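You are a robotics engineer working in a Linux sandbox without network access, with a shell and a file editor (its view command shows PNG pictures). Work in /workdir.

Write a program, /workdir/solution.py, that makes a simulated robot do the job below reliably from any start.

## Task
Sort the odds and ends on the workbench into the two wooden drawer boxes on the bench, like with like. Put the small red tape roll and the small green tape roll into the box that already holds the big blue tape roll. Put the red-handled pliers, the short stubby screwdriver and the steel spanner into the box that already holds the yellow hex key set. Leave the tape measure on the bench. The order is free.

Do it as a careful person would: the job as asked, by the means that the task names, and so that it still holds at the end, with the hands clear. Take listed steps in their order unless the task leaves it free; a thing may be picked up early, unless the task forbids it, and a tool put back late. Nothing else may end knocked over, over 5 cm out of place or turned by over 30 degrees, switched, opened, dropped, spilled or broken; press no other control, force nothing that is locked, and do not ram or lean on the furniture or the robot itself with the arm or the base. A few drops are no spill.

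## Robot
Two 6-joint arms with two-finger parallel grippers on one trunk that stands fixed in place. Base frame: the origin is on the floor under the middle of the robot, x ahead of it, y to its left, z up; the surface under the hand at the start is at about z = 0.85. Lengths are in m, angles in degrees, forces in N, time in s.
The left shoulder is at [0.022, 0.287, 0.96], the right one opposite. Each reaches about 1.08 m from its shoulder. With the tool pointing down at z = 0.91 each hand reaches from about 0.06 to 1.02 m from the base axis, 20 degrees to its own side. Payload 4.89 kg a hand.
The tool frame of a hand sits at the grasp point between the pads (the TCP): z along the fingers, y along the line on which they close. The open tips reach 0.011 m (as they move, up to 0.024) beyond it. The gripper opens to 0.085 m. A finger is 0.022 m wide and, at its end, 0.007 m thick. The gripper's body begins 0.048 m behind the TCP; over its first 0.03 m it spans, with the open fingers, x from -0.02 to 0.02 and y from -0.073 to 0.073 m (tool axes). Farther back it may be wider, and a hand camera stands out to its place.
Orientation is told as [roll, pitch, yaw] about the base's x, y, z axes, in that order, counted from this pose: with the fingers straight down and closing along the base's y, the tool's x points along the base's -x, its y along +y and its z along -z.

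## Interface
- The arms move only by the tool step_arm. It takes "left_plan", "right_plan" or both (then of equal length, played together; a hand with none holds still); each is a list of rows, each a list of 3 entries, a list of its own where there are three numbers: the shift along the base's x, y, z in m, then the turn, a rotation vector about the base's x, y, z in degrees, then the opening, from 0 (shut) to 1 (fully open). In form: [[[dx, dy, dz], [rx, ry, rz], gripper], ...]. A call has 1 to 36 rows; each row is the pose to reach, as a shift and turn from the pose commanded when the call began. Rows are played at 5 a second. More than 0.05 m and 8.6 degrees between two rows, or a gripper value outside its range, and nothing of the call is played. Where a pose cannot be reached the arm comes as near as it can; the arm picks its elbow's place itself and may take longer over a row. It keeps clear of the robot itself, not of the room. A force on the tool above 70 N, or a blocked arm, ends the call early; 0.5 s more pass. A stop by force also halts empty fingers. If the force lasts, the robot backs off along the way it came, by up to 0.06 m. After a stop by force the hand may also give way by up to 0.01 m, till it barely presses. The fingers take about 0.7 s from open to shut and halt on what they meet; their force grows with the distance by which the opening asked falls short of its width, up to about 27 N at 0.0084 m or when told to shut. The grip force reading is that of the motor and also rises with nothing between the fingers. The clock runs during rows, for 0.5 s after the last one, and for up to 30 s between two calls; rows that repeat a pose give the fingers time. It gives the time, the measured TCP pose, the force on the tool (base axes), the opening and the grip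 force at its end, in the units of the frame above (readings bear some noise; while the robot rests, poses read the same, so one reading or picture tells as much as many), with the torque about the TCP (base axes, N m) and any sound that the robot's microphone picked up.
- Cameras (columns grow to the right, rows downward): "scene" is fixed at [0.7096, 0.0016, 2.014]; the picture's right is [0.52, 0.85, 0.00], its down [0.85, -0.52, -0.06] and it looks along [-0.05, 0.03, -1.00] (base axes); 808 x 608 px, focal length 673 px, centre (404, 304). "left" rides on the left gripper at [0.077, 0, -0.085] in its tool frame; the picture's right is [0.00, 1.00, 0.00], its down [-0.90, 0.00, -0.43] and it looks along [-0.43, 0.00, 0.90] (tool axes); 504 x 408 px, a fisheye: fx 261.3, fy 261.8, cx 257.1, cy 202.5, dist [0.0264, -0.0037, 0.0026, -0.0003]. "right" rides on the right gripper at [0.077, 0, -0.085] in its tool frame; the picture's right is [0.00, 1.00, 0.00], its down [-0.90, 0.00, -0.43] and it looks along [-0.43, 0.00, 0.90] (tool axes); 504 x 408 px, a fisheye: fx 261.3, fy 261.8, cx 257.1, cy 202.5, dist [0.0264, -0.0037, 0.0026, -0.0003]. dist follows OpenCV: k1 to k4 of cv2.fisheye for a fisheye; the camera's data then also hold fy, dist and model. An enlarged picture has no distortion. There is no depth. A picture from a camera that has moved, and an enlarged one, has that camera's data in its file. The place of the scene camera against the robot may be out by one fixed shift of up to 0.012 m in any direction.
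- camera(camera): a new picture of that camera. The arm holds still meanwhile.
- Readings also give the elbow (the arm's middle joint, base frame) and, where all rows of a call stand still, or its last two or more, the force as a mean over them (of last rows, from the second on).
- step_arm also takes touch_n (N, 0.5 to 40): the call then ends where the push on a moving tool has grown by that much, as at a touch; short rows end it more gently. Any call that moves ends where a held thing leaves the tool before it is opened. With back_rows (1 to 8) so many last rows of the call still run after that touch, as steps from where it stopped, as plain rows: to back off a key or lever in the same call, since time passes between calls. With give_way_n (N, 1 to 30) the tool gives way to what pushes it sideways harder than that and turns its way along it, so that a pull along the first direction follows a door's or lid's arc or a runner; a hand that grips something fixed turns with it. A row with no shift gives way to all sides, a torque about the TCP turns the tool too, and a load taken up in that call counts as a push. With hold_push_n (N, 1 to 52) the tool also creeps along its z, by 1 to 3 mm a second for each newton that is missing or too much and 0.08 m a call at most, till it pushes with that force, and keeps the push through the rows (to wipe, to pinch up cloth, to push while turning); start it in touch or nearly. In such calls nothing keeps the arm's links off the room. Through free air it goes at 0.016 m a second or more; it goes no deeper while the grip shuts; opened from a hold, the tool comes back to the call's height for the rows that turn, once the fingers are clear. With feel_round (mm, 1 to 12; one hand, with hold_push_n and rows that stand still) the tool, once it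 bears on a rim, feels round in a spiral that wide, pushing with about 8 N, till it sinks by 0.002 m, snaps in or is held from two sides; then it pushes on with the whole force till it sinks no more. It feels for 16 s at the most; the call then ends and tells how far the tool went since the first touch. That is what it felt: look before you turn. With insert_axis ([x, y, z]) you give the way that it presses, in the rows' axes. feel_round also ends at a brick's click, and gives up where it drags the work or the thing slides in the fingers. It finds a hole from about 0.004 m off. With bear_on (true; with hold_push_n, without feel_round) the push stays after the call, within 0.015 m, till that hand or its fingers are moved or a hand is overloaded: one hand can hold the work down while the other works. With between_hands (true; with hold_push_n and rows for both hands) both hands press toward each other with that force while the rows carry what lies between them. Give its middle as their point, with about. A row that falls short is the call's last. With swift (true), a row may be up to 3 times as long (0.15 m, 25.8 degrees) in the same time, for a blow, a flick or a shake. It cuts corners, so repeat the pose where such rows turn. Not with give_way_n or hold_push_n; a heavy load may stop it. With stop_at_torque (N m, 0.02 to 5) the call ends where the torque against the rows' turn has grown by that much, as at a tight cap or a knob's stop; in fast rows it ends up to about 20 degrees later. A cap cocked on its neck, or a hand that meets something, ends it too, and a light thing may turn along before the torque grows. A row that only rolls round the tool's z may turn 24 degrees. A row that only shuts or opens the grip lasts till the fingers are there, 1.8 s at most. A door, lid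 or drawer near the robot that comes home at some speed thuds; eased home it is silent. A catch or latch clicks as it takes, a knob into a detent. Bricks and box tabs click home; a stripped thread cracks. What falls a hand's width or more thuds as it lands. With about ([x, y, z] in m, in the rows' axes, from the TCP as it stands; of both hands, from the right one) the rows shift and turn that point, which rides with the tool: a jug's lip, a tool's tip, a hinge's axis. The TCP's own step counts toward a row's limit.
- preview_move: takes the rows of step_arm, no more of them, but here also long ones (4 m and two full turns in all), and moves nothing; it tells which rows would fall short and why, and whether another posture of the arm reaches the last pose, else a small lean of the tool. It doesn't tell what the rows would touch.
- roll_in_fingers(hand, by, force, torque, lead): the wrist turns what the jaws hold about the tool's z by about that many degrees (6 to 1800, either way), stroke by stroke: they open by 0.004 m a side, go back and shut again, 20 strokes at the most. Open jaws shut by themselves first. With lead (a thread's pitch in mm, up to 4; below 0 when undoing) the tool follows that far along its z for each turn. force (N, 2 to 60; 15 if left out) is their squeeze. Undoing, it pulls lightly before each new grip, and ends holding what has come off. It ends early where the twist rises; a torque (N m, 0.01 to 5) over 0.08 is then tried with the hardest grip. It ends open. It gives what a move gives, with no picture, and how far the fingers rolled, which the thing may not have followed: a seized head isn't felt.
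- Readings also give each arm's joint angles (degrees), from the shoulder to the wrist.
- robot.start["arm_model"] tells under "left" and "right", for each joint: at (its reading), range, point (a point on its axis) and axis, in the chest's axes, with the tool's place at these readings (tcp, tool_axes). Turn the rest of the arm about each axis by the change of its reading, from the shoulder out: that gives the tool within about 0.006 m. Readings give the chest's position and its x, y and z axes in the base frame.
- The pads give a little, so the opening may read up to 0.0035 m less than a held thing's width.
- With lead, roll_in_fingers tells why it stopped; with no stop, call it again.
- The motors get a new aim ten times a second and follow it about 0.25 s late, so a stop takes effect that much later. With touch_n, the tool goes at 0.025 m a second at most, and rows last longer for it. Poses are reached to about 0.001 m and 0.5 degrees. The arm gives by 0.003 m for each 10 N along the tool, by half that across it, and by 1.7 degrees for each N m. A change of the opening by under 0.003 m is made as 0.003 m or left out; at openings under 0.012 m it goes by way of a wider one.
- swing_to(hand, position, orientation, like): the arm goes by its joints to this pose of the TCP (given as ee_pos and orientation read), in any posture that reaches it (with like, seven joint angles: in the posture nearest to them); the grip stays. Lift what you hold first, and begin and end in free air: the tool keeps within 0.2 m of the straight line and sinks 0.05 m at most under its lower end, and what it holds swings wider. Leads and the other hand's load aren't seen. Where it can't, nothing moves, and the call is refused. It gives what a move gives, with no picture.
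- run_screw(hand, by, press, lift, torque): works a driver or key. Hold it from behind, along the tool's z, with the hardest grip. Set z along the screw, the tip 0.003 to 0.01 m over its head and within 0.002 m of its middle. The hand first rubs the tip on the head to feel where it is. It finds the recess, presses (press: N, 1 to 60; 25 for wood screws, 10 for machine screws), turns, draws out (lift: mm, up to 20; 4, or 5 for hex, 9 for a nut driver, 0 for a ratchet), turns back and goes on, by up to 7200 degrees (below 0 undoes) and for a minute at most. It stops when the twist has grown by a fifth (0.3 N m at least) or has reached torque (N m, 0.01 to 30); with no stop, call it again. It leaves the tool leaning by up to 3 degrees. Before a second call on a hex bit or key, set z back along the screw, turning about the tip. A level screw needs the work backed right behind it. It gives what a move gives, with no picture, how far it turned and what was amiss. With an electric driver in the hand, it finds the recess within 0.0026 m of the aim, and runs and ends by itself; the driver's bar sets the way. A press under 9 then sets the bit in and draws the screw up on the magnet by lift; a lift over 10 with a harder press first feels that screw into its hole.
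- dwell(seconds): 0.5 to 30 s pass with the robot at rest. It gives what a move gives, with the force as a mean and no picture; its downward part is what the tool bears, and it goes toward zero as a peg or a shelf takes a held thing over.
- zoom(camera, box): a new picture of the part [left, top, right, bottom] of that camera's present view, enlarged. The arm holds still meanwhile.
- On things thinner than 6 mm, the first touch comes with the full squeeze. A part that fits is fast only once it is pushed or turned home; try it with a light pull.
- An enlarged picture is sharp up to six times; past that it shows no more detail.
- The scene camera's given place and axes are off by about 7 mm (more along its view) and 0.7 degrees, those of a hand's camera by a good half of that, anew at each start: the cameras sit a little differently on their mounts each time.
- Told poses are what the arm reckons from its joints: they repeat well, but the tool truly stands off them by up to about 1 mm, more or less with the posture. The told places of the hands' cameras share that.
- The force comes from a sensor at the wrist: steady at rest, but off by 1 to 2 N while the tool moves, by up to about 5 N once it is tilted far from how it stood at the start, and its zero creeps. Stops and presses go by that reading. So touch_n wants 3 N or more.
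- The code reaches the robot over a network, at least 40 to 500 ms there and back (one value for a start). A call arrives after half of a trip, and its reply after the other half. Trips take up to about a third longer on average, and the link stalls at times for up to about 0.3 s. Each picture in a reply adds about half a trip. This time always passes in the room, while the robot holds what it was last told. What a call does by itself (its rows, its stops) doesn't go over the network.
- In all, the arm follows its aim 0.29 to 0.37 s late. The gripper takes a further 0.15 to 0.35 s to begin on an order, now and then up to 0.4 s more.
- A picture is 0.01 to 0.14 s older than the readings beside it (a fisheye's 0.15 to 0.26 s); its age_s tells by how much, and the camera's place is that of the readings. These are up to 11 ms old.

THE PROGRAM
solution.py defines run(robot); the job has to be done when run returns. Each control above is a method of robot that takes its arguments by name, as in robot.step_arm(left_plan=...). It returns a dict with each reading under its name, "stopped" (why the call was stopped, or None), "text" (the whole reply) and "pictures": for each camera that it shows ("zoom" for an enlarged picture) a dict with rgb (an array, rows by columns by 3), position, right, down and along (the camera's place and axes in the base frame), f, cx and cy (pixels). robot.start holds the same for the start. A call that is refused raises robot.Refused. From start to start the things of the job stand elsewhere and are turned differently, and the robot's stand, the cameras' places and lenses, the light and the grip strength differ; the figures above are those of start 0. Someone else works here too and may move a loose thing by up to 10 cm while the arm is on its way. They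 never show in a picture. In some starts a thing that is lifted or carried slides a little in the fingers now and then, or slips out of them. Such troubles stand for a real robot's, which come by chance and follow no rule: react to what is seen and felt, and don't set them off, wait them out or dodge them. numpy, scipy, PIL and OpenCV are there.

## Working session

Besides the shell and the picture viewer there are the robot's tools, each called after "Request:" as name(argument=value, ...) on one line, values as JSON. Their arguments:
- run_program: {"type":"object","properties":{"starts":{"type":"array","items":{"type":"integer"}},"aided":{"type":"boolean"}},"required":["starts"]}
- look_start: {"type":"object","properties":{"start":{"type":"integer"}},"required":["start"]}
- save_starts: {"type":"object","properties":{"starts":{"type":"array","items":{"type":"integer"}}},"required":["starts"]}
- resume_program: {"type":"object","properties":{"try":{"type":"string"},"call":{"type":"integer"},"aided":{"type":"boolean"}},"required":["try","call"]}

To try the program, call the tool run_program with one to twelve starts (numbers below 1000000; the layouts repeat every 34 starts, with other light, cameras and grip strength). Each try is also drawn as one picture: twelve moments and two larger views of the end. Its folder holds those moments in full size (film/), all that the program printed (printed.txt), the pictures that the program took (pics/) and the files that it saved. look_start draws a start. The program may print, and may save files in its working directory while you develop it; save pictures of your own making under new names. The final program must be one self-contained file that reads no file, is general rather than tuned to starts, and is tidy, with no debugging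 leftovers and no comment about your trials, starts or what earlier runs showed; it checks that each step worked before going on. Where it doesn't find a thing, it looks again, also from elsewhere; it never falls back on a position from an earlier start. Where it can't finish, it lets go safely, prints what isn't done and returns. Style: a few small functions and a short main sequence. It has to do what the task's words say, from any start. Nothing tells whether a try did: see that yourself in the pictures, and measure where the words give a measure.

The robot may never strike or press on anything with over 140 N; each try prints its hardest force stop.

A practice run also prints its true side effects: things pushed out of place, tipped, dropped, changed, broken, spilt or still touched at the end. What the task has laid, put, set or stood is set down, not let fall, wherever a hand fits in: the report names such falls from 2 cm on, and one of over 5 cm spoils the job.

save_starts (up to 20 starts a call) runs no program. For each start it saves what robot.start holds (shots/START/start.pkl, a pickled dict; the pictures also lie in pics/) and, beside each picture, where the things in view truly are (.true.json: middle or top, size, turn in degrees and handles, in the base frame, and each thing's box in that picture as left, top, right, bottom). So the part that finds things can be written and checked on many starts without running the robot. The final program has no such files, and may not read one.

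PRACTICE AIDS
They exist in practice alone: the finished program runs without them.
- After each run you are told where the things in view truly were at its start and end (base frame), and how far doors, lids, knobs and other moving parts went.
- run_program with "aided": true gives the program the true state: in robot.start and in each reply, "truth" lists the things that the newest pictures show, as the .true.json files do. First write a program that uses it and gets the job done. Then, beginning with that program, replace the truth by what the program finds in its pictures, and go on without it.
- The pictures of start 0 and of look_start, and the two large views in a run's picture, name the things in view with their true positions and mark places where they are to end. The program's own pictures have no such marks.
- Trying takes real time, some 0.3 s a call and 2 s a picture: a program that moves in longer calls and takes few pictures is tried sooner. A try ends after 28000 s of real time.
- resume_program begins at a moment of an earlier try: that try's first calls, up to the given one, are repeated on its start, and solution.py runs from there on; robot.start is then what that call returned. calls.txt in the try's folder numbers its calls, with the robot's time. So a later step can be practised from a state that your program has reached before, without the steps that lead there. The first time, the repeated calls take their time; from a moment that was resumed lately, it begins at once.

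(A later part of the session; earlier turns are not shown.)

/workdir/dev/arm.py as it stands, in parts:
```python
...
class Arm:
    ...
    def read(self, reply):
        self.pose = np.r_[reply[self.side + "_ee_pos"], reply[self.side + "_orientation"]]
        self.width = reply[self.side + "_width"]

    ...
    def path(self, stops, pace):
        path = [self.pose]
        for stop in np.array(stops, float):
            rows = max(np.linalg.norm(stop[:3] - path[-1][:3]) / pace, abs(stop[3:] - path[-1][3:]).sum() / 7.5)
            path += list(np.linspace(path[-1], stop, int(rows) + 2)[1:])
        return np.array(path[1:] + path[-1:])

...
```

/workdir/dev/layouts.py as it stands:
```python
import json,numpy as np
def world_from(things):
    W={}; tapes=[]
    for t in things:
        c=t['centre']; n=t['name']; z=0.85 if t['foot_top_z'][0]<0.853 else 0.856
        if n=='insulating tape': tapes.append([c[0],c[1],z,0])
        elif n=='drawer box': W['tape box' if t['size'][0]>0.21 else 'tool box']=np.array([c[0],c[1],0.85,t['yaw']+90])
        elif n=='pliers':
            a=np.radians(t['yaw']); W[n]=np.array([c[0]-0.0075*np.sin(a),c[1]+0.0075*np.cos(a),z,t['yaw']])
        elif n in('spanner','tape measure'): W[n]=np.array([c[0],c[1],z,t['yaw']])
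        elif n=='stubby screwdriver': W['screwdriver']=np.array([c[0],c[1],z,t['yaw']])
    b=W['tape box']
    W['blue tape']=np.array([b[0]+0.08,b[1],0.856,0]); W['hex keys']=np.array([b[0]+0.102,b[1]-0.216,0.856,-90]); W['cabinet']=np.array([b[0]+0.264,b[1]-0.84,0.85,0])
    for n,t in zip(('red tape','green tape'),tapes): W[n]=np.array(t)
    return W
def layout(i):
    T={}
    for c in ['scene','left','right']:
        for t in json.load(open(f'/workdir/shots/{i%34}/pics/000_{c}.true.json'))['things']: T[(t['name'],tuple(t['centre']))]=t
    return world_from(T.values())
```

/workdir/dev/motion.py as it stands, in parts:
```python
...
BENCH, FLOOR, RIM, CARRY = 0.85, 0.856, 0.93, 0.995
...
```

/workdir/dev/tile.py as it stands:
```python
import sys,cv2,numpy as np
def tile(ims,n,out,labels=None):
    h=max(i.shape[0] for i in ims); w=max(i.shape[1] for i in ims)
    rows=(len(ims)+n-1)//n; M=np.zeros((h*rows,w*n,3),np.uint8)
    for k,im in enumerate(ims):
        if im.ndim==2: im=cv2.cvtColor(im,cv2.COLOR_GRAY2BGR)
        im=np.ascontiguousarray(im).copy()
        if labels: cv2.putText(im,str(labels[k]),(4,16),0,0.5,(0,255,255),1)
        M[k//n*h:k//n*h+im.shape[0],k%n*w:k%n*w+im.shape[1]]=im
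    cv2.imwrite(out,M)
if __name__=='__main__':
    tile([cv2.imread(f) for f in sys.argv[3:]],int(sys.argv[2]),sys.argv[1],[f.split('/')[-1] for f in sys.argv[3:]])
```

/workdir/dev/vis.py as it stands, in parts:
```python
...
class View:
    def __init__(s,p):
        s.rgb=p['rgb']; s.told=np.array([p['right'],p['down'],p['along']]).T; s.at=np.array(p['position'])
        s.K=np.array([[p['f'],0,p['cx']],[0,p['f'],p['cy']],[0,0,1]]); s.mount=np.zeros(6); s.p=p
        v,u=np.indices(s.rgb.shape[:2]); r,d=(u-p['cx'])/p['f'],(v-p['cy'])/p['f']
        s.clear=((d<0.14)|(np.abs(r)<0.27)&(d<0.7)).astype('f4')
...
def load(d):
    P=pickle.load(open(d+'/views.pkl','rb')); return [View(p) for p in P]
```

Request:
run_program(starts=[0,1,2,3,5,9,12,13], aided=true)

```text
start 0: the program ran to its end; ended at 484 s after 219 calls; force stops 0; side effects: none; picture: runs/008_start0/film.png
truly, at the start (base frame, m): insulating tape middle [0.513, -0.092, 0.859], turned -43.0 degrees; drawer box middle [0.781, 0.344, 0.89], turned -90.0 degrees; insulating tape middle [0.7, -0.232, 0.859], turned -82.0 degrees; pliers middle [0.549, -0.237, 0.858], turned 121.0 degrees; drawer box middle [0.783, 0.128, 0.89], turned -89.0 degrees; stubby screwdriver middle [0.809, -0.393, 0.866], turned 9.0 degrees; spanner middle [0.825, -0.256, 0.854], turned -72.0 degrees; tape measure middle [0.69, -0.34, 0.883], turned -90.0 degrees; hex key set middle [0.883, 0.128, 0.87], turned -90.0 degrees
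truly, at the end (base frame, m): insulating tape middle [0.732, 0.305, 0.865], turned -126.0 degrees; drawer box middle [0.781, 0.344, 0.89], turned -90.0 degrees; insulating tape middle [0.717, 0.378, 0.865], turned 125.0 degrees; pliers middle [0.755, 0.136, 0.864], turned 180.0 degrees; drawer box middle [0.783, 0.128, 0.89], turned -89.0 degrees; stubby screwdriver middle [0.711, 0.077, 0.872], turned -10.0 degrees; spanner middle [0.747, 0.184, 0.86], turned 3.0 degrees; drawer front middle [0.423, 0.594, 0.955], turned -90.0 degrees; drawer front middle [0.403, 0.602, 0.955], turned -90.0 degrees; drawer front middle [0.526, 0.592, 0.942], turned -90.0 degrees; drawer front middle [0.584, 0.592, 0.958], turned -90.0 degrees; cabinet door middle [0.713, 0.59, 1.035], turned -90.0 degrees

start 1: the program ran to its end; ended at 569 s after 260 calls; force stops 0; side effects: none; picture: runs/008_start1/film.png
truly, at the start (base frame, m): insulating tape middle [0.502, -0.027, 0.859], turned -172.0 degrees; drawer box middle [0.731, 0.244, 0.89], turned -90.0 degrees; insulating tape middle [0.71, -0.152, 0.859], turned -133.0 degrees; pliers middle [0.508, -0.309, 0.858], turned 55.0 degrees; drawer box middle [0.733, 0.028, 0.89], turned -89.0 degrees; stubby screwdriver middle [0.64, -0.328, 0.866], turned -137.0 degrees; spanner middle [0.752, -0.314, 0.854], turned -65.0 degrees; tape measure middle [0.64, -0.44, 0.883], turned -90.0 degrees
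truly, at the end (base frame, m): insulating tape middle [0.68, 0.198, 0.865], turned 105.0 degrees; drawer box middle [0.731, 0.244, 0.89], turned -90.0 degrees; insulating tape middle [0.678, 0.274, 0.865], turned -106.0 degrees; pliers middle [0.528, -0.287, 0.858], turned -10.0 degrees; drawer box middle [0.733, 0.028, 0.89], turned -89.0 degrees; stubby screwdriver middle [0.659, -0.02, 0.872], turned -172.0 degrees; spanner middle [0.695, 0.08, 0.86], turned 2.0 degrees; drawer front middle [0.373, 0.494, 0.955], turned -90.0 degrees; drawer front middle [0.353, 0.502, 0.955], turned -90.0 degrees; drawer front middle [0.476, 0.492, 0.942], turned -90.0 degrees; drawer front middle [0.534, 0.492, 0.958], turned -90.0 degrees; cabinet door middle [0.663, 0.49, 1.035], turned -90.0 degrees; cabinet door middle [0.682, 0.496, 1.036], turned -90.0 degrees; tape measure middle [0.64, -0.44, 0.883], turned -90.0 degrees; cabinet door middle [0.765, 0.492, 1.035], turned -90.0 degrees

start 2: the program ran to its end; ended at 389 s after 172 calls; force stops 0; side effects: none; picture: runs/008_start2/film.png
truly, at the start (base frame, m): insulating tape middle [0.497, -0.064, 0.859], turned 99.0 degrees; drawer box middle [0.731, 0.344, 0.89], turned -90.0 degrees; insulating tape middle [0.511, 0.077, 0.859], turned 123.0 degrees; pliers middle [0.508, -0.31, 0.858], turned 105.0 degrees; drawer box middle [0.733, 0.128, 0.89], turned -89.0 degrees; stubby screwdriver middle [0.691, -0.27, 0.866], turned 94.0 degrees; spanner middle [0.639, -0.151, 0.854], turned 170.0 degrees; tape measure middle [0.64, -0.34, 0.883], turned -90.0 degrees; beech cabinet middle [0.995, -0.496, 1.18], turned -90.0 degrees
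truly, at the end (base frame, m): insulating tape middle [0.68, 0.306, 0.865], turned 0.0 degrees; drawer box middle [0.731, 0.344, 0.89], turned -90.0 degrees; insulating tape middle [0.68, 0.38, 0.865], turned -131.0 degrees; pliers middle [0.713, 0.15, 0.866], turned -177.0 degrees; drawer box middle [0.733, 0.128, 0.89], turned -89.0 degrees; stubby screwdriver middle [0.676, 0.078, 0.872], turned 178.0 degrees; spanner middle [0.697, 0.178, 0.86], turned -178.0 degrees; drawer front middle [0.373, 0.594, 0.955], turned -90.0 degrees; drawer front middle [0.353, 0.602, 0.955], turned -90.0 degrees; drawer front middle [0.477, 0.592, 0.942], turned -90.0 degrees; drawer front middle [0.534, 0.592, 0.958], turned -90.0 degrees; cabinet door middle [0.663, 0.59, 1.035], turned -90.0 degrees; cabinet door middle [0.682, 0.596, 1.036], turned -90.0 degrees; tape measure middle [0.64, -0.34, 0.883], turned -90.0 degrees

start 3: the program ran to its end; ended at 480 s after 220 calls; force stops 0; side effects: none; picture: runs/008_start3/film.png
truly, at the start (base frame, m): insulating tape middle [0.497, -0.166, 0.859], turned -119.0 degrees; drawer box middle [0.731, 0.294, 0.89], turned -90.0 degrees; insulating tape middle [0.65, -0.101, 0.859], turned -144.0 degrees; pliers middle [0.495, -0.321, 0.858], turned 84.0 degrees; drawer box middle [0.733, 0.078, 0.89], turned -89.0 degrees; stubby screwdriver middle [0.617, -0.204, 0.866], turned 45.0 degrees; spanner middle [0.734, -0.262, 0.854], turned -88.0 degrees; tape measure middle [0.64, -0.39, 0.883], turned -90.0 degrees
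truly, at the end (base frame, m): insulating tape middle [0.675, 0.251, 0.865], turned -33.0 degrees; drawer box middle [0.731, 0.294, 0.89], turned -90.0 degrees; insulating tape middle [0.675, 0.328, 0.865], turned -109.0 degrees; pliers middle [0.706, 0.075, 0.864], turned -3.0 degrees; drawer box middle [0.733, 0.078, 0.89], turned -89.0 degrees; stubby screwdriver middle [0.658, 0.028, 0.872], turned -4.0 degrees; spanner middle [0.695, 0.132, 0.86], turned 2.0 degrees; drawer front middle [0.373, 0.544, 0.955], turned -90.0 degrees; drawer front middle [0.353, 0.552, 0.955], turned -90.0 degrees; drawer front middle [0.476, 0.542, 0.942], turned -90.0 degrees; drawer front middle [0.534, 0.542, 0.958], turned -90.0 degrees; cabinet door middle [0.663, 0.54, 1.035], turned -90.0 degrees; cabinet door middle [0.682, 0.546, 1.036], turned -90.0 degrees; tape measure middle [0.64, -0.39, 0.883], turned -90.0 degrees

start 5: the program ran to its end; ended at 464 s after 219 calls; force stops 0; side effects: none; picture: runs/008_start5/film.png
truly, at the start (base frame, m): insulating tape middle [0.58, -0.088, 0.859], turned -142.0 degrees; drawer box middle [0.831, 0.294, 0.89], turned -90.0 degrees; insulating tape middle [0.605, 0.031, 0.859], turned 33.0 degrees; pliers middle [0.64, -0.415, 0.858], turned 127.0 degrees; drawer box middle [0.833, 0.078, 0.89], turned -89.0 degrees; stubby screwdriver middle [0.702, -0.232, 0.866], turned 136.0 degrees; spanner middle [0.789, -0.249, 0.854], turned 88.0 degrees; drawer front middle [0.473, 0.544, 0.955], turned -90.0 degrees; drawer front middle [0.577, 0.542, 0.942], turned -90.0 degrees; drawer front middle [0.634, 0.542, 0.958], turned -90.0 degrees; drawer front middle [0.453, 0.552, 0.955], turned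 -90.0 degrees; tape measure middle [0.74, -0.39, 0.883], turned -90.0 degrees; cabinet door middle [0.763, 0.54, 1.035], turned -90.0 degrees
truly, at the end (base frame, m): insulating tape middle [0.779, 0.254, 0.865], turned 126.0 degrees; drawer box middle [0.831, 0.294, 0.89], turned -90.0 degrees; insulating tape middle [0.776, 0.33, 0.865], turned 69.0 degrees; pliers middle [0.812, 0.103, 0.866], turned -171.0 degrees; drawer box middle [0.833, 0.078, 0.89], turned -89.0 degrees; stubby screwdriver middle [0.774, 0.03, 0.872], turned -175.0 degrees; spanner middle [0.802, 0.129, 0.86], turned 2.0 degrees; drawer front middle [0.473, 0.544, 0.955], turned -90.0 degrees; drawer front middle [0.453, 0.552, 0.955], turned -90.0 degrees; drawer front middle [0.577, 0.542, 0.942], turned -90.0 degrees; drawer front middle [0.634, 0.542, 0.958], turned -90.0 degrees

start 9: the program ran to its end; ended at 476 s after 221 calls; force stops 0; side effects: none; picture: runs/008_start9/film.png
truly, at the start (base frame, m): insulating tape middle [0.645, -0.088, 0.859], turned 19.0 degrees; drawer box middle [0.831, 0.294, 0.89], turned -90.0 degrees; insulating tape middle [0.824, -0.105, 0.859], turned 146.0 degrees; pliers middle [0.613, -0.381, 0.858], turned 61.0 degrees; drawer box middle [0.833, 0.078, 0.89], turned -89.0 degrees; stubby screwdriver middle [0.741, -0.289, 0.866], turned 21.0 degrees; spanner middle [0.855, -0.253, 0.854], turned 78.0 degrees; tape measure middle [0.74, -0.39, 0.883], turned -90.0 degrees
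truly, at the end (base frame, m): insulating tape middle [0.784, 0.255, 0.865], turned 12.0 degrees; drawer box middle [0.831, 0.294, 0.89], turned -90.0 degrees; insulating tape middle [0.792, 0.329, 0.865], turned 156.0 degrees; pliers middle [0.795, 0.074, 0.864], turned 1.0 degrees; drawer box middle [0.833, 0.078, 0.89], turned -89.0 degrees; stubby screwdriver middle [0.762, 0.028, 0.872], turned -3.0 degrees; spanner middle [0.797, 0.13, 0.86], turned 2.0 degrees; drawer front middle [0.473, 0.544, 0.955], turned -90.0 degrees; drawer front middle [0.453, 0.552, 0.955], turned -90.0 degrees; drawer front middle [0.576, 0.542, 0.942], turned -90.0 degrees; drawer front middle [0.634, 0.542, 0.958], turned -90.0 degrees

start 12: the program ran to its end; ended at 471 s after 219 calls; force stops 0; side effects: none; picture: runs/008_start12/film.png
truly, at the start (base frame, m): insulating tape middle [0.545, 0.155, 0.859], turned 115.0 degrees; drawer box middle [0.781, 0.344, 0.89], turned -90.0 degrees; insulating tape middle [0.938, -0.052, 0.859], turned 60.0 degrees; pliers middle [0.558, -0.379, 0.858], turned 138.0 degrees; drawer box middle [0.783, 0.128, 0.89], turned -89.0 degrees; stubby screwdriver middle [0.584, -0.216, 0.866], turned -127.0 degrees; spanner middle [0.761, -0.245, 0.854], turned -78.0 degrees; tape measure middle [0.69, -0.34, 0.883], turned -90.0 degrees
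truly, at the end (base frame, m): insulating tape middle [0.731, 0.302, 0.865], turned 23.0 degrees; drawer box middle [0.781, 0.344, 0.89], turned -90.0 degrees; insulating tape middle [0.72, 0.377, 0.865], turned 163.0 degrees; pliers middle [0.769, 0.139, 0.864], turned -179.0 degrees; drawer box middle [0.783, 0.128, 0.89], turned -89.0 degrees; stubby screwdriver middle [0.707, 0.072, 0.872], turned -168.0 degrees; spanner middle [0.749, 0.18, 0.86], turned 2.0 degrees; drawer front middle [0.423, 0.594, 0.955], turned -90.0 degrees; drawer front middle [0.403, 0.602, 0.955], turned -90.0 degrees; drawer front middle [0.527, 0.592, 0.942], turned -90.0 degrees; drawer front middle [0.584, 0.592, 0.958], turned -90.0 degrees; cabinet door middle [0.713, 0.59, 1.035], turned -90.0 degrees

start 13: the program ran to its end; ended at 425 s after 218 calls; force stops 0; side effects: none; picture: runs/008_start13/film.png
truly, at the start (base frame, m): insulating tape middle [0.451, 0.028, 0.859], turned -77.0 degrees; drawer box middle [0.731, 0.244, 0.89], turned -90.0 degrees; insulating tape middle [0.83, -0.17, 0.859], turned 134.0 degrees; pliers middle [0.522, -0.481, 0.858], turned -36.0 degrees; drawer box middle [0.733, 0.028, 0.89], turned -89.0 degrees; stubby screwdriver middle [0.669, -0.321, 0.866], turned -140.0 degrees; spanner middle [0.75, -0.28, 0.854], turned -90.0 degrees; tape measure middle [0.64, -0.44, 0.883], turned -90.0 degrees
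truly, at the end (base frame, m): insulating tape middle [0.676, 0.198, 0.865], turned 5.0 degrees; drawer box middle [0.731, 0.244, 0.89], turned -90.0 degrees; insulating tape middle [0.68, 0.276, 0.865], turned -135.0 degrees; pliers middle [0.722, 0.032, 0.864], turned 170.0 degrees; drawer box middle [0.733, 0.028, 0.89], turned -89.0 degrees; stubby screwdriver middle [0.659, -0.02, 0.872], turned -170.0 degrees; spanner middle [0.702, 0.078, 0.86], turned -178.0 degrees; drawer front middle [0.373, 0.494, 0.955], turned -90.0 degrees; drawer front middle [0.353, 0.502, 0.955], turned -90.0 degrees; drawer front middle [0.476, 0.492, 0.942], turned -90.0 degrees; drawer front middle [0.534, 0.492, 0.958], turned -90.0 degrees; cabinet door middle [0.663, 0.49, 1.035], turned -90.0 degrees; cabinet door middle [0.682, 0.496, 1.036], turned -90.0 degrees; tape measure middle [0.64, -0.44, 0.883], turned -90.0 degrees; cabinet door middle [0.765, 0.492, 1.035], turned -90.0 degrees
```

```bash
cd /workdir; for s in 0 1 2 3 5 9 12 13; do echo "--- $s"; grep -E "MOVED|SETBACK|setback|ROUTE|\['" runs/008_start$s/log.txt | grep -v "stopped in row" | cut -c1-250; grep "stopped in row" runs/008_start$s/log.txt | grep -v "force on the tool changed" | cut -c1-330; grep -E "early|truth gripped" runs/008_start$s/log.txt | awk '{printf "%s ", $NF}'; echo; done
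```

```text
--- 0
SETBACK bad width
MOVED red tape [  0.513  -0.092   0.85  -43.   ] [  0.574  -0.088   0.85  -45.   ] 0 [0.85, 0.869]
setback bad width
-0.0004 0.0 -0.0005 0.0604 0.0001 -0.0003 0.0616 -0.0006 0.0 0.0356 -0.0001 -0.0 0.0136 -0.0014 -0.0001 0.0524 0.0004 
--- 1
MOVED tool box [0.733 0.028 0.85  1.   ] [ 0.948  0.528  0.85  90.   ] 8 [1.097, 1.205]
MOVED tool box [ 0.948  0.528  0.85  90.   ] [0.733 0.028 0.85  1.   ] 0 [0.85, 0.93]
MOVED screwdriver [   0.6585   -0.0244    0.856  -175.7   ] [   0.659   -0.02     0.85  -172.   ] 22 [0.85, 0.895]
MOVED pliers [ 0.5019 -0.3047  0.85   55.    ] [  0.5578  -0.1915   0.85   -30.    ] 1 [0.848, 0.867]
MOVED tool box [0.733 0.028 0.85  1.   ] [ 0.948  0.528  0.85  90.   ] 8 [1.097, 1.205]
MOVED tool box [ 0.948  0.528  0.85  90.   ] [0.733 0.028 0.85  1.   ] 0 [0.85, 0.93]
SETBACK fingers not down
MOVED pliers [  0.5578  -0.1915   0.85   -30.    ] [  0.5293  -0.2796   0.85   -10.    ] 1 [0.848, 0.867]
setback fingers not down
MOVED tool box [0.733 0.028 0.85  1.   ] [ 0.948  0.528  0.85  90.   ] 8 [1.097, 1.205]
MOVED tool box [ 0.948  0.528  0.85  90.   ] [0.733 0.028 0.85  1.   ] 0 [0.85, 0.93]
SETBACK fingers not down
setback fingers not down
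MOVED tool box [0.733 0.028 0.85  1.   ] [ 0.948  0.528  0.85  90.   ] 8 [1.097, 1.205]
MOVED tool box [ 0.948  0.528  0.85  90.   ] [0.733 0.028 0.85  1.   ] 0 [0.85, 0.93]
SETBACK fingers not down
setback fingers not down
  #127 t=305.8 l n=23 at [0.5837, -0.1719, 0.9949] [-2.2, 1.8, -38.7] w 0.0 F [-0.9, -0.1, 0.6] M [0.01, -0.12, 0.01] ['stopped in row 15 (left hand): the held thing left the tool; the commanded pose is now the measured one']
SETBACK stopped in row 15 (left hand): the held thing left the tool; the commanded pose is now the measured one
setback stopped in row 15 (left hand): the held thing left the tool; the commanded pose is now the measured one
-0.0002 0.0616 0.0005 -0.0001 0.0608 0.0054 0.0002 0.0356 -0.0008 0.0003 0.0137 -0.0011 -0.0004 0.0524 0.011 0.014 0.0137 
--- 2
MOVED screwdriver [   0.6769    0.0778    0.856  -176.1   ] [   0.677    0.084    0.85  -178.   ] 22 [0.85, 0.895]
MOVED screwdriver [   0.677    0.084    0.85  -178.   ] [  0.676   0.078   0.856 178.   ] 0 [0.856, 0.889]
0.0003 0.0607 0.0013 0.0006 0.0605 0.0006 0.0003 0.0361 0.0001 0.0002 0.0136 -0.0005 0.0 0.0524 -0.0035 
--- 3
MOVED tool box [0.733 0.078 0.85  1.   ] [ 0.948  0.578  0.85  90.   ] 8 [1.097, 1.205]
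MOVED tool box [ 0.948  0.578  0.85  90.   ] [0.733 0.078 0.85  1.   ] 0 [0.85, 0.93]
SETBACK bad width
MOVED green tape [   0.65    -0.101    0.85  -144.   ] [   0.569   -0.091    0.85  -145.   ] 0 [0.85, 0.869]
setback bad width
MOVED tool box [0.733 0.078 0.85  1.   ] [ 0.948  0.578  0.85  90.   ] 8 [1.097, 1.205]
MOVED tool box [ 0.948  0.578  0.85  90.   ] [0.733 0.078 0.85  1.   ] 0 [0.85, 0.93]
MOVED tool box [0.733 0.078 0.85  1.   ] [ 0.948  0.578  0.85  90.   ] 8 [1.097, 1.205]
MOVED tool box [ 0.948  0.578  0.85  90.   ] [0.733 0.078 0.85  1.   ] 0 [0.85, 0.93]
0.0001 0.0619 0.0015 -0.0001 0.0 0.0001 0.0604 0.0003 0.0004 0.0357 -0.0005 0.0005 0.0137 -0.0009 0.0001 0.0524 -0.0036 
--- 5
MOVED green tape [ 0.605  0.031  0.85  33.   ] [ 0.594  0.02   0.85  35.   ] 0 [0.85, 0.869]
MOVED screwdriver [   0.773     0.0265    0.856  -176.4   ] [   0.774    0.03     0.85  -175.   ] 22 [0.85, 0.895]
MOVED pliers [   0.8072    0.0942    0.856  -171.    ] [   0.8132    0.0956    0.856  -171.    ] 4 [0.854, 0.878]
  #64 t=135.6 l n=12 at [0.5792, -0.0043, 0.9234] [0.2, 34.2, -126.3] w 0.0416 F [-0.2, 1.2, 3.1] M [-0.3, 0.12, -0.02] ['stopped in row 5 (left hand): the held thing left the tool; the commanded pose is now the measured one']
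SETBACK stopped in row 5 (left hand): the held thing left the tool; the commanded pose is now the measured one
setback stopped in row 5 (left hand): the held thing left the tool; the commanded pose is now the measured one
-0.0001 0.0608 0.0006 0.0001 0.0612 0.0 0.0619 0.0018 0.0001 0.0355 -0.0005 0.0004 0.0137 0.002 0.0001 0.0521 -0.0035 
--- 9
SETBACK bad width
MOVED green tape [  0.824  -0.105   0.85  146.   ] [  0.901  -0.081   0.85  146.   ] 0 [0.85, 0.869]
setback bad width
  #62 t=134.2 l n=3 at [0.816, -0.1099, 0.8749] [0.0, 34.2, -143.9] w 0.0 F [-0.8, -1.1, 0.9] M [0.15, -0.1, 0.04] ['stopped in row 1 (left hand): the held thing left the tool; the commanded pose is now the measured one']
-0.001 0.0616 -0.0004 -0.0013 0.0 -0.0012 0.0612 -0.0 -0.0013 0.035 0.0014 -0.0012 0.0137 -0.0023 -0.0009 0.0524 -0.0015 
--- 12
MOVED screwdriver [   0.7057    0.0757    0.856  -175.4   ] [   0.707    0.072    0.856 -168.   ] 0 [0.856, 0.889]
MOVED pliers [  0.553   -0.3846   0.85   138.    ] [  0.6611  -0.1609   0.85   157.    ] 1 [0.848, 0.867]
MOVED pliers [   0.7602    0.1315    0.856  -178.5   ] [   0.7691    0.1315    0.856  -179.    ] 1 [0.854, 0.873]
  #127 t=301.9 r n=23 at [0.6872, -0.0736, 0.9951] [3.0, -1.6, -13.4] w 0.0 F [0.5, -0.5, -0.1] M [0.05, 0.04, 0.0] ['stopped in row 13 (right hand): the held thing left the tool; the commanded pose is now the measured one']
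SETBACK stopped in row 13 (right hand): the held thing left the tool; the commanded pose is now the measured one
setback stopped in row 13 (right hand): the held thing left the tool; the commanded pose is now the measured one
0.0002 0.0614 0.0015 0.0015 0.0622 0.0025 0.0009 0.0355 -0.0004 0.0005 0.0137 0.0021 -0.0001 0.0525 0.0006 0.0525 -0.0002 
--- 13
MOVED tool box [0.733 0.028 0.85  1.   ] [ 0.948  0.528  0.85  90.   ] 8 [1.097, 1.205]
MOVED tool box [ 0.948  0.528  0.85  90.   ] [0.733 0.028 0.85  1.   ] 0 [0.85, 0.93]
MOVED screwdriver [   0.6581   -0.0234    0.856  -176.1   ] [   0.659   -0.02     0.85  -170.   ] 22 [0.85, 0.895]
SETBACK bad width
MOVED spanner [  0.75  -0.28   0.85 -90.  ] [  0.676  -0.318   0.85  -96.   ] 1 [0.848, 0.859]
setback bad width
MOVED tool box [0.733 0.028 0.85  1.   ] [ 0.948  0.528  0.85  90.   ] 8 [1.097, 1.205]
MOVED tool box [ 0.948  0.528  0.85  90.   ] [0.733 0.028 0.85  1.   ] 0 [0.85, 0.93]
MOVED pliers [  0.716    0.0256   0.856  170.2   ] [  0.7207   0.0246   0.856  170.    ] 1 [0.854, 0.873]
MOVED tool box [0.733 0.028 0.85  1.   ] [ 0.948  0.528  0.85  90.   ] 8 [1.097, 1.205]
MOVED tool box [ 0.948  0.528  0.85  90.   ] [0.733 0.028 0.85  1.   ] 0 [0.85, 0.93]
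-0.0002 0.0601 0.0115 -0.0003 0.0609 0.0034 0.0003 0.0357 -0.001 0.0003 0.0 0.0002 0.0137 0.0023 -0.0003 0.0525 0.0005 
```

```bash
cd /workdir && grep -v "tool box \[" runs/008_start1/log.txt | awk '/===== pliers/{f=1} f' | grep -vE "at \[[-0-9., ]+ 1\.(1|2|09|14|19)[0-9]*\]" | cut -c1-210 | head -60
cat > dev/data.py <<'E'
import pickle
def shots(d):
    out=[]
    with open(d+'/views.pkl','rb') as f:
        while True:
            try: p=pickle.load(f)
            except EOFError: return out
            out+= p if isinstance(p,list) else [p]
E
python3 - <<'E'
import sys,cv2; sys.path.insert(0,'/workdir/dev'); from data import shots; from tile import tile
P=[p for p in shots('/workdir/runs/008_start1') if 'pliers' in p['tag'] or 'screw' in p['tag']]
print([p['tag'] for p in P])
P=P[3:]
tile([cv2.resize(p['rgb'],(320,320),interpolation=cv2.INTER_AREA)[...,::-1] for p in P[:20]],5,'/workdir/dev/a.png',[p['tag'] for p in P])
E
```

```text
===== pliers left [ 0.4963 -0.3127  0.866   0.      0.     55.    ] True
  #116 t=282.2 l n=23 at [0.4968, -0.3123, 0.9946] [0.1, 0.2, 54.8] w 0.0851 F [-0.1, 0.0, 0.4] M [-0.01, 0.04, 0.02] 
  #118 t=284.5 l n=3 at [0.4968, -0.3123, 0.9947] [0.1, 0.2, 54.8] w 0.0713 F [-0.1, 0.0, 0.2] M [0.0, 0.02, 0.0] 
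  #119 t=290.5 l n=8 touch at [0.4964, -0.313, 0.8733] [-0.2, -0.1, 55.3] w 0.0713 F [-0.1, -0.4, 0.7] M [0.07, 0.02, 0.02] 
  #120 t=293.2 l n=13 touch at [0.4964, -0.3131, 0.8656] [-0.1, 0.0, 55.3] w 0.0713 F [0.2, -0.5, 1.5] M [0.1, 0.03, 0.0] ["stopped in row 10 (left hand): the force on the tool changed by as much as was asked; 
truth low [([0.508, -0.309, 0.858], 55.0, 1, [0.848, 0.867])] early -0.0004
  #122 t=295.0 l n=3 at [0.4962, -0.3131, 0.8724] [-0.1, 0.0, 55.3] w 0.0713 F [0.0, -0.2, 1.0] M [0.03, 0.02, 0.0] 
  #123 t=297.6 l n=3 at [0.4962, -0.3132, 0.8725] [-0.2, -0.1, 55.1] w 0.0524 F [0.2, -0.1, 0.9] M [0.02, 0.03, 0.0] 
truth gripped [([0.508, -0.309, 0.858], 56.0, 1, [0.848, 0.867])] width 0.0524
place [   0.7157    0.0373    0.8858   -5.2289    4.515  -170.    ] 2.6064458018390377
  #125 t=301.6 l n=11 at [0.4959, -0.313, 0.995] [0.2, -0.1, 55.1] w 0.0524 F [-0.2, -0.4, -1.8] M [0.07, 0.0, 0.01] 
truth lifted [([0.508, -0.309, 0.98], 56.0, 1, [0.971, 0.989])] expected [ 0.5014 -0.3044  0.     55.    ] dz 0.12249999999999994
  #127 t=305.8 l n=23 at [0.5837, -0.1719, 0.9949] [-2.2, 1.8, -38.7] w 0.0 F [-0.9, -0.1, 0.6] M [0.01, -0.12, 0.01] ['stopped in row 15 (left hand): the held thing left the tool; the commanded pose is now the
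SETBACK stopped in row 15 (left hand): the held thing left the tool; the commanded pose is now the measured one
  #128 t=308.1 l n=3 at [0.5838, -0.1718, 0.995] [-2.1, 1.8, -38.7] w 0.0707 F [-0.8, -0.2, 0.5] M [0.03, -0.1, 0.01] 
  #129 t=310.0 l n=3 at [0.5837, -0.1718, 0.995] [-2.1, 1.8, -38.7] w 0.0848 F [-0.7, -0.2, 0.8] M [0.02, -0.07, 0.01] 
truth placed [([0.554, -0.198, 0.858], -30.0, 1, [0.848, 0.867])] [ 0.5019 -0.3047  0.85   55.    ]
MOVED pliers [ 0.5019 -0.3047  0.85   55.    ] [  0.5578  -0.1915   0.85   -30.    ] 1 [0.848, 0.867]
setback stopped in row 15 (left hand): the held thing left the tool; the commanded pose is now the measured one
===== pliers left [  0.5493  -0.1866   0.866    0.0001   0.     -30.    ] True
  #165 t=379.4 l n=12 at [0.5492, -0.1866, 0.9953] [0.0, -0.4, -30.2] w 0.0848 F [0.3, -0.9, 0.9] M [0.12, 0.09, 0.01] 
  #167 t=381.7 l n=3 at [0.5492, -0.1865, 0.9953] [0.0, -0.4, -30.1] w 0.0707 F [0.2, -0.2, 1.2] M [0.02, 0.07, 0.0] 
  #168 t=387.6 l n=8 touch at [0.5499, -0.1864, 0.877] [-0.4, 0.1, -30.2] w 0.0707 F [0.0, 0.4, 1.9] M [-0.05, 0.04, 0.01] ["stopped in row 8 (left hand): the force on the tool changed by as much as was asked; 
truth low [([0.528, -0.287, 0.858], -10.0, 1, [0.848, 0.867])] early 0.011
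SETBACK fingers not down
  #170 t=389.4 l n=3 at [0.5498, -0.1864, 0.8771] [-0.3, 0.1, -30.1] w 0.0707 F [0.3, 0.7, 1.7] M [-0.09, 0.05, 0.01] 
  #171 t=392.4 l n=10 at [0.5502, -0.1865, 0.9949] [-0.3, 0.1, -30.1] w 0.0707 F [0.1, 0.1, 0.6] M [0.0, 0.06, 0.02] 
  #172 t=394.3 l n=3 at [0.5502, -0.1865, 0.9949] [-0.3, 0.1, -30.1] w 0.0848 F [0.3, 0.1, 0.5] M [-0.01, 0.09, 0.01] 
truth placed [([0.528, -0.287, 0.858], -10.0, 1, [0.848, 0.867])] [  0.5578  -0.1915   0.85   -30.    ]
MOVED pliers [  0.5578  -0.1915   0.85   -30.    ] [  0.5293  -0.2796   0.85   -10.    ] 1 [0.848, 0.867]
setback fingers not down
===== pliers left [  0.5193  -0.2778   0.866    0.0001   0.     -10.    ] True
  #208 t=464.9 l n=14 at [0.5196, -0.2782, 0.9947] [-0.2, 0.3, -9.8] w 0.0848 F [-0.5, 0.4, 0.9] M [-0.05, -0.02, 0.03] 
  #210 t=467.2 l n=3 at [0.5196, -0.2782, 0.9947] [-0.2, 0.3, -9.8] w 0.0707 F [-0.8, 0.3, 0.8] M [-0.05, -0.07, 0.02] 
  #211 t=473.0 l n=8 touch at [0.5196, -0.2778, 0.88] [0.0, -0.2, -9.8] w 0.0707 F [0.2, 0.9, 2.5] M [-0.09, 0.03, 0.02] ["stopped in row 8 (left hand): the force on the tool changed by as much as was asked; th
truth low [([0.528, -0.287, 0.858], -10.0, 1, [0.848, 0.867])] early 0.014
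SETBACK fingers not down
  #213 t=474.9 l n=3 at [0.5196, -0.2778, 0.8802] [-0.1, -0.2, -9.8] w 0.0707 F [0.2, 1.0, 2.1] M [-0.1, 0.04, 0.02] 
  #214 t=477.8 l n=10 at [0.5194, -0.2778, 0.9944] [-0.2, -0.1, -9.8] w 0.0707 F [-0.2, 0.5, 1.2] M [-0.06, 0.01, 0.03] 
  #215 t=479.7 l n=3 at [0.5194, -0.2778, 0.9944] [-0.2, -0.1, -9.8] w 0.0848 F [0.0, 0.6, 1.1] M [-0.07, 0.04, 0.03] 
truth placed [([0.528, -0.287, 0.858], -10.0, 1, [0.848, 0.867])] [  0.5293  -0.2796   0.85   -10.    ]
setback fingers not down
===== pliers left [  0.5193  -0.2778   0.866    0.0001   0.     -10.    ] True
  #251 t=548.5 l n=14 at [0.5196, -0.2773, 0.9952] [-0.2, 0.2, -10.2] w 0.0848 F [0.4, 0.8, 0.9] M [-0.11, 0.08, 0.03] 
  #253 t=550.8 l n=3 at [0.5195, -0.2774, 0.9952] [-0.2, 0.1, -10.2] w 0.0707 F [0.5, 0.4, 0.9] M [-0.06, 0.11, 0.03] 
  #254 t=556.6 l n=8 touch at [0.5195, -0.2778, 0.8797] [0.0, 0.1, -10.2] w 0.0707 F [0.2, 0.5, 1.8] M [-0.04, 0.01, 0.02] ["stopped in row 8 (left hand): the force on the tool changed by as much as was asked; 
truth low [([0.528, -0.287, 0.858], -10.0, 1, [0.848, 0.867])] early 0.0137
SETBACK fingers not down
  #256 t=558.5 l n=3 at [0.5195, -0.2777, 0.8798] [-0.1, 0.1, -10.2] w 0.0707 F [0.7, 0.5, 1.4] M [-0.03, 0.1, 0.0] 
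  #257 t=561.4 l n=10 at [0.5199, -0.2777, 0.9953] [-0.2, 0.1, -10.2] w 0.0707 F [-0.1, -0.1, 0.4] M [0.03, 0.02, 0.03] 
  #258 t=563.5 l n=3 at [0.5193, -0.2774, 0.995] [-0.2, 0.1, -10.2] w 0.0848 F [-0.2, 0.1, 0.1] M [-0.02, 0.01, 0.01] 
truth placed [([0.528, -0.287, 0.858], -10.0, 1, [0.848, 0.867])] [  0.5293  -0.2796   0.85   -10.    ]
setback fingers not down
['hover screwdriver', 'low screwdriver', 'gripped screwdriver', 'lifted screwdriver', 'carried screwdriver', 'down screwdriver', 'placed screwdriver', 'hover pliers', 'low pliers', 'gripped pliers', 'lifted pliers', 'placed pliers', 'hover pliers', 'low pliers', 'placed pliers', 'hover pliers', 'low pliers', 'placed pliers', 'hover pliers', 'low pliers', 'placed pliers']
```

View /workdir/dev/a.png

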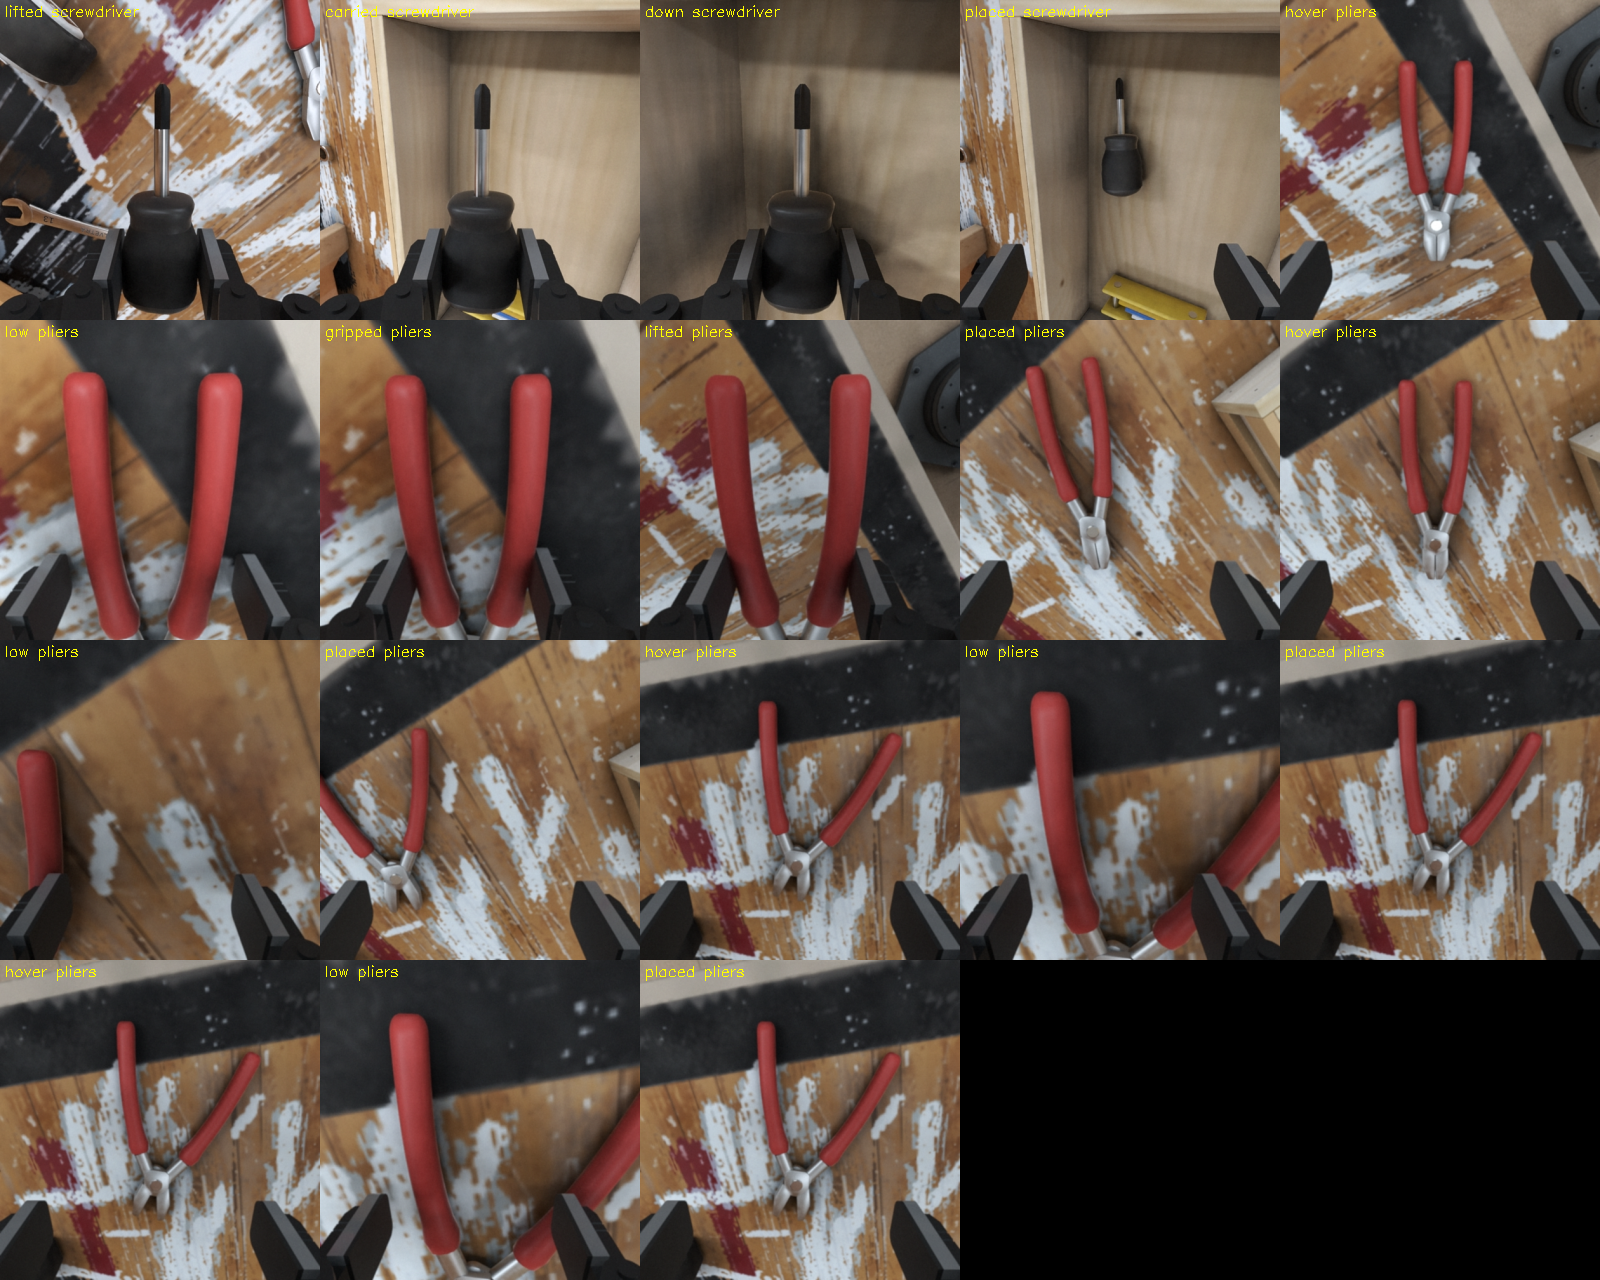

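```bash
cd /workdir && cat > dev/sight.py <<'E'


class View:
    """An undistorted picture of a hand's camera; the camera's mounting error is kept by the arm."""

    def __init__(self, arm, picture):
        self.arm, self.position = arm, np.array(picture["position"])
        self.axes = np.array([picture["right"], picture["down"], picture["along"]]).T
        f, cx, cy = picture["f"], picture["cx"] - 0.5, picture["cy"] - 0.5
        self.lens = np.array([[f, 0, cx], [0, f, cy], [0, 0, 1]])
        down, right = (np.indices(picture["rgb"].shape[:2]) - [[[cy]], [[cx]]]) / f
        beside_fingers = (down < 0.14) | (abs(right) < 0.27) & (down < 0.7)
        self.image = np.dstack([cv2.GaussianBlur(picture["rgb"], (0, 0), 0.7), 255 * beside_fingers.astype("u1")])

    def projection(self):
        axes = self.axes @ Rotation.from_rotvec(self.arm.mount[3:]).as_matrix()
        return self.lens @ axes.T @ np.c_[np.eye(3), -self.position - self.axes @ self.arm.mount[:3]]

    def flatten(self, plane, corner, size, step, solids=()):
        """The picture laid onto a plane, and where that plane is in sight."""
        image, camera = self.image.copy(), self.projection()
        for corners in solids:
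            at = np.c_[corners, np.ones(8)] @ camera.T
            cv2.fillConvexPoly(image, cv2.convexHull((at[:, :2] / at[:, 2:].clip(0.02)).astype("i4")), 0)
        grid = camera @ plane @ [[step, 0, corner[0]], [0, step, corner[1]], [0, 0, 1]]
        flat = cv2.warpPerspective(image, grid, tuple(size), flags=cv2.INTER_LINEAR | cv2.WARP_INVERSE_MAP)
        ahead = grid[2, 0] * np.arange(size[0]) + grid[2, 1] * np.arange(size[1])[:, None] + grid[2, 2] > 0
        return flat[..., :3], cv2.erode(((flat[..., 3] == 255) & ahead).astype("u1"), None)


def level(z):
    return np.array([[1, 0, 0], [0, 1, 0], [0, 0, z], [0, 0, 1]])


def calibrate(arms, views):
    """Finds the cameras' mounting errors, with which all views agree on the bench's pattern."""
    corner, plane = np.subtract(WORKPLACE[:2], WORKPLACE_REACH[:2]), level(BENCH)
    flats = [view.flatten(plane, corner, (2000 * np.array(WORKPLACE_REACH[:2])).astype(int), 0.001) for view in views]
    flats = [(view, cv2.cvtColor(rgb, cv2.COLOR_RGB2GRAY), seen) for view, (rgb, seen) in zip(views, flats)]
    pairs = []
    for (a, first, in_first), (b, second, in_second) in itertools.combinations(flats, 2):
        shared = cv2.erode(in_first & in_second, np.ones((21, 21)))
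        marks = cv2.goodFeaturesToTrack(first, 40, 0.05, 15, mask=shared) if shared.sum() > 5000 else None
        if marks is not None:
            moved, found, _ = cv2.calcOpticalFlowPyrLK(first, second, marks, None, winSize=(17, 17), maxLevel=2)
            if found.any():
                pairs.append([(view, cv2.perspectiveTransform(at[found[:, 0] > 0] * 0.001 + corner, view.projection() @ plane))
                              for view, at in ((a, marks), (b, moved))])

    def misfit(mounts):
        for arm, mount in zip(arms, mounts.reshape(2, 6)):
            arm.mount = mount
        back = {view: np.linalg.inv(view.projection() @ plane) for view in views}
        apart = [cv2.perspectiveTransform(p, back[a]) - cv2.perspectiveTransform(q, back[b]) for (a, p), (b, q) in pairs]
        return np.r_[1000 * np.concatenate(apart).ravel(), 100 * mounts]
    mounts = np.zeros(12)
    for scale in (3, 0.5):
        mounts = least_squares(misfit, mounts, loss="cauchy", f_scale=scale, x_scale=0.005).x
    misfit(mounts)
E
cat > dev/pt.py <<'E'
import sys,time,types; sys.path.insert(0,'/workdir/dev')
from data import shots
from tile import tile
WORKPLACE=(0.73,-0.11,0); WORKPLACE_REACH=(0.35,0.61,180)
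for f in ('motion','sight'): exec(open(f'/workdir/dev/{f}.py').read())
np.set_printoptions(precision=3,suppress=True,linewidth=220)
import os,pickle
class A:
    def __init__(s): s.mount=np.zeros(6)
def loadrun(d,recal=False):
    P=shots('/workdir/runs/'+d); arms={'left':A(),'right':A()}; V=[]
    for p in P:
        v=View(arms[p['hand']],p); v.tag=p.get('tag','survey'); v.truth=p.get('truth'); v.p={k:x for k,x in p.items() if k!='rgb'}; V.append(v)
    n=next((i for i,v in enumerate(V) if v.tag!='survey'),len(V)); f='/workdir/runs/'+d+'/mount.npy'
    if os.path.exists(f) and not recal: arms['left'].mount,arms['right'].mount=np.load(f)
    else: calibrate(list(arms.values()),V[:n]); np.save(f,[arms['left'].mount,arms['right'].mount])
    return V,arms
E
cat > dev/t.py <<'E'
exec(open('/workdir/dev/pt.py').read())
from layouts import layout
ims=[]
for s in (0,1,2,3,5,9,12,13):
    t=time.time(); V,arms=loadrun(f'008_start{s}',True); print(s,round(time.time()-t,1),*[np.r_[a.mount[:3]*1000,np.degrees(a.mount[3:])].round(1) for a in arms.values()])
    W=layout(s)
    if s in (0,9):
      for name,z in (('blue tape',.881),('hex keys',.884),('tape measure',.89),('tape measure',.91),('screwdriver',.866)):
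        F=[v.flatten(level(z),W[name][:2]-.07,(280,280),.0005) for v in V[:16]]
        m=sum(f[0]*f[1][...,None].astype(float) for f in F)/(sum(f[1] for f in F)[...,None]+1e-6)
        m=np.ascontiguousarray(m.astype('u1')[...,::-1])
        for k in range(0,280,20): cv2.line(m,(k,138),(k,142),(255,0,255)); cv2.line(m,(138,k),(142,k),(255,0,255))
        ims.append(m)
tile(ims,5,'/workdir/dev/a.png')
E
python3 dev/t.py
```

```text
0 3.4 [-0.4 -3.4 -7.2 -0.2 -0.1  0.1] [ 5.6 -2.1  4.2 -0.2 -0.1 -0.1]
1 3.6 [ 4.2  3.7  4.6 -0.2  0.1 -0.2] [ 0.1  0.5 -3.2 -0.1 -0.2  0.1]
2 1.8 [ 0.1 -3.5 -3.2 -0.1  0.   0. ] [-1.9  2.1 -1.3 -0.1  0.1  0.4]
3 2.1 [-0.   2.1  6.  -0.6  0.2 -0. ] [ 2.2 -3.6  8.4  0.1 -0.  -0.3]
5 2.9 [-3.  -3.  -5.4 -0.1 -0.2  0.2] [ 3.2  3.3 -3.9  0.4 -0.1  0.1]
9 3.0 [ 2.5 -1.6 -3.3 -0.1 -0.3 -0.3] [-2.9 -0.5  4.3  0.4  0.4  0.3]
12 3.4 [ 3.1  2.9  5.8 -0.1  0.1  0.1] [-0.1  3.2  5.3 -0.1 -0.1 -0. ]
13 3.0 [ 0.6 -0.5  5.7 -0.2 -0.4  0.4] [-3.1 -6.1  5.8  0.1 -0.2 -0.2]
```

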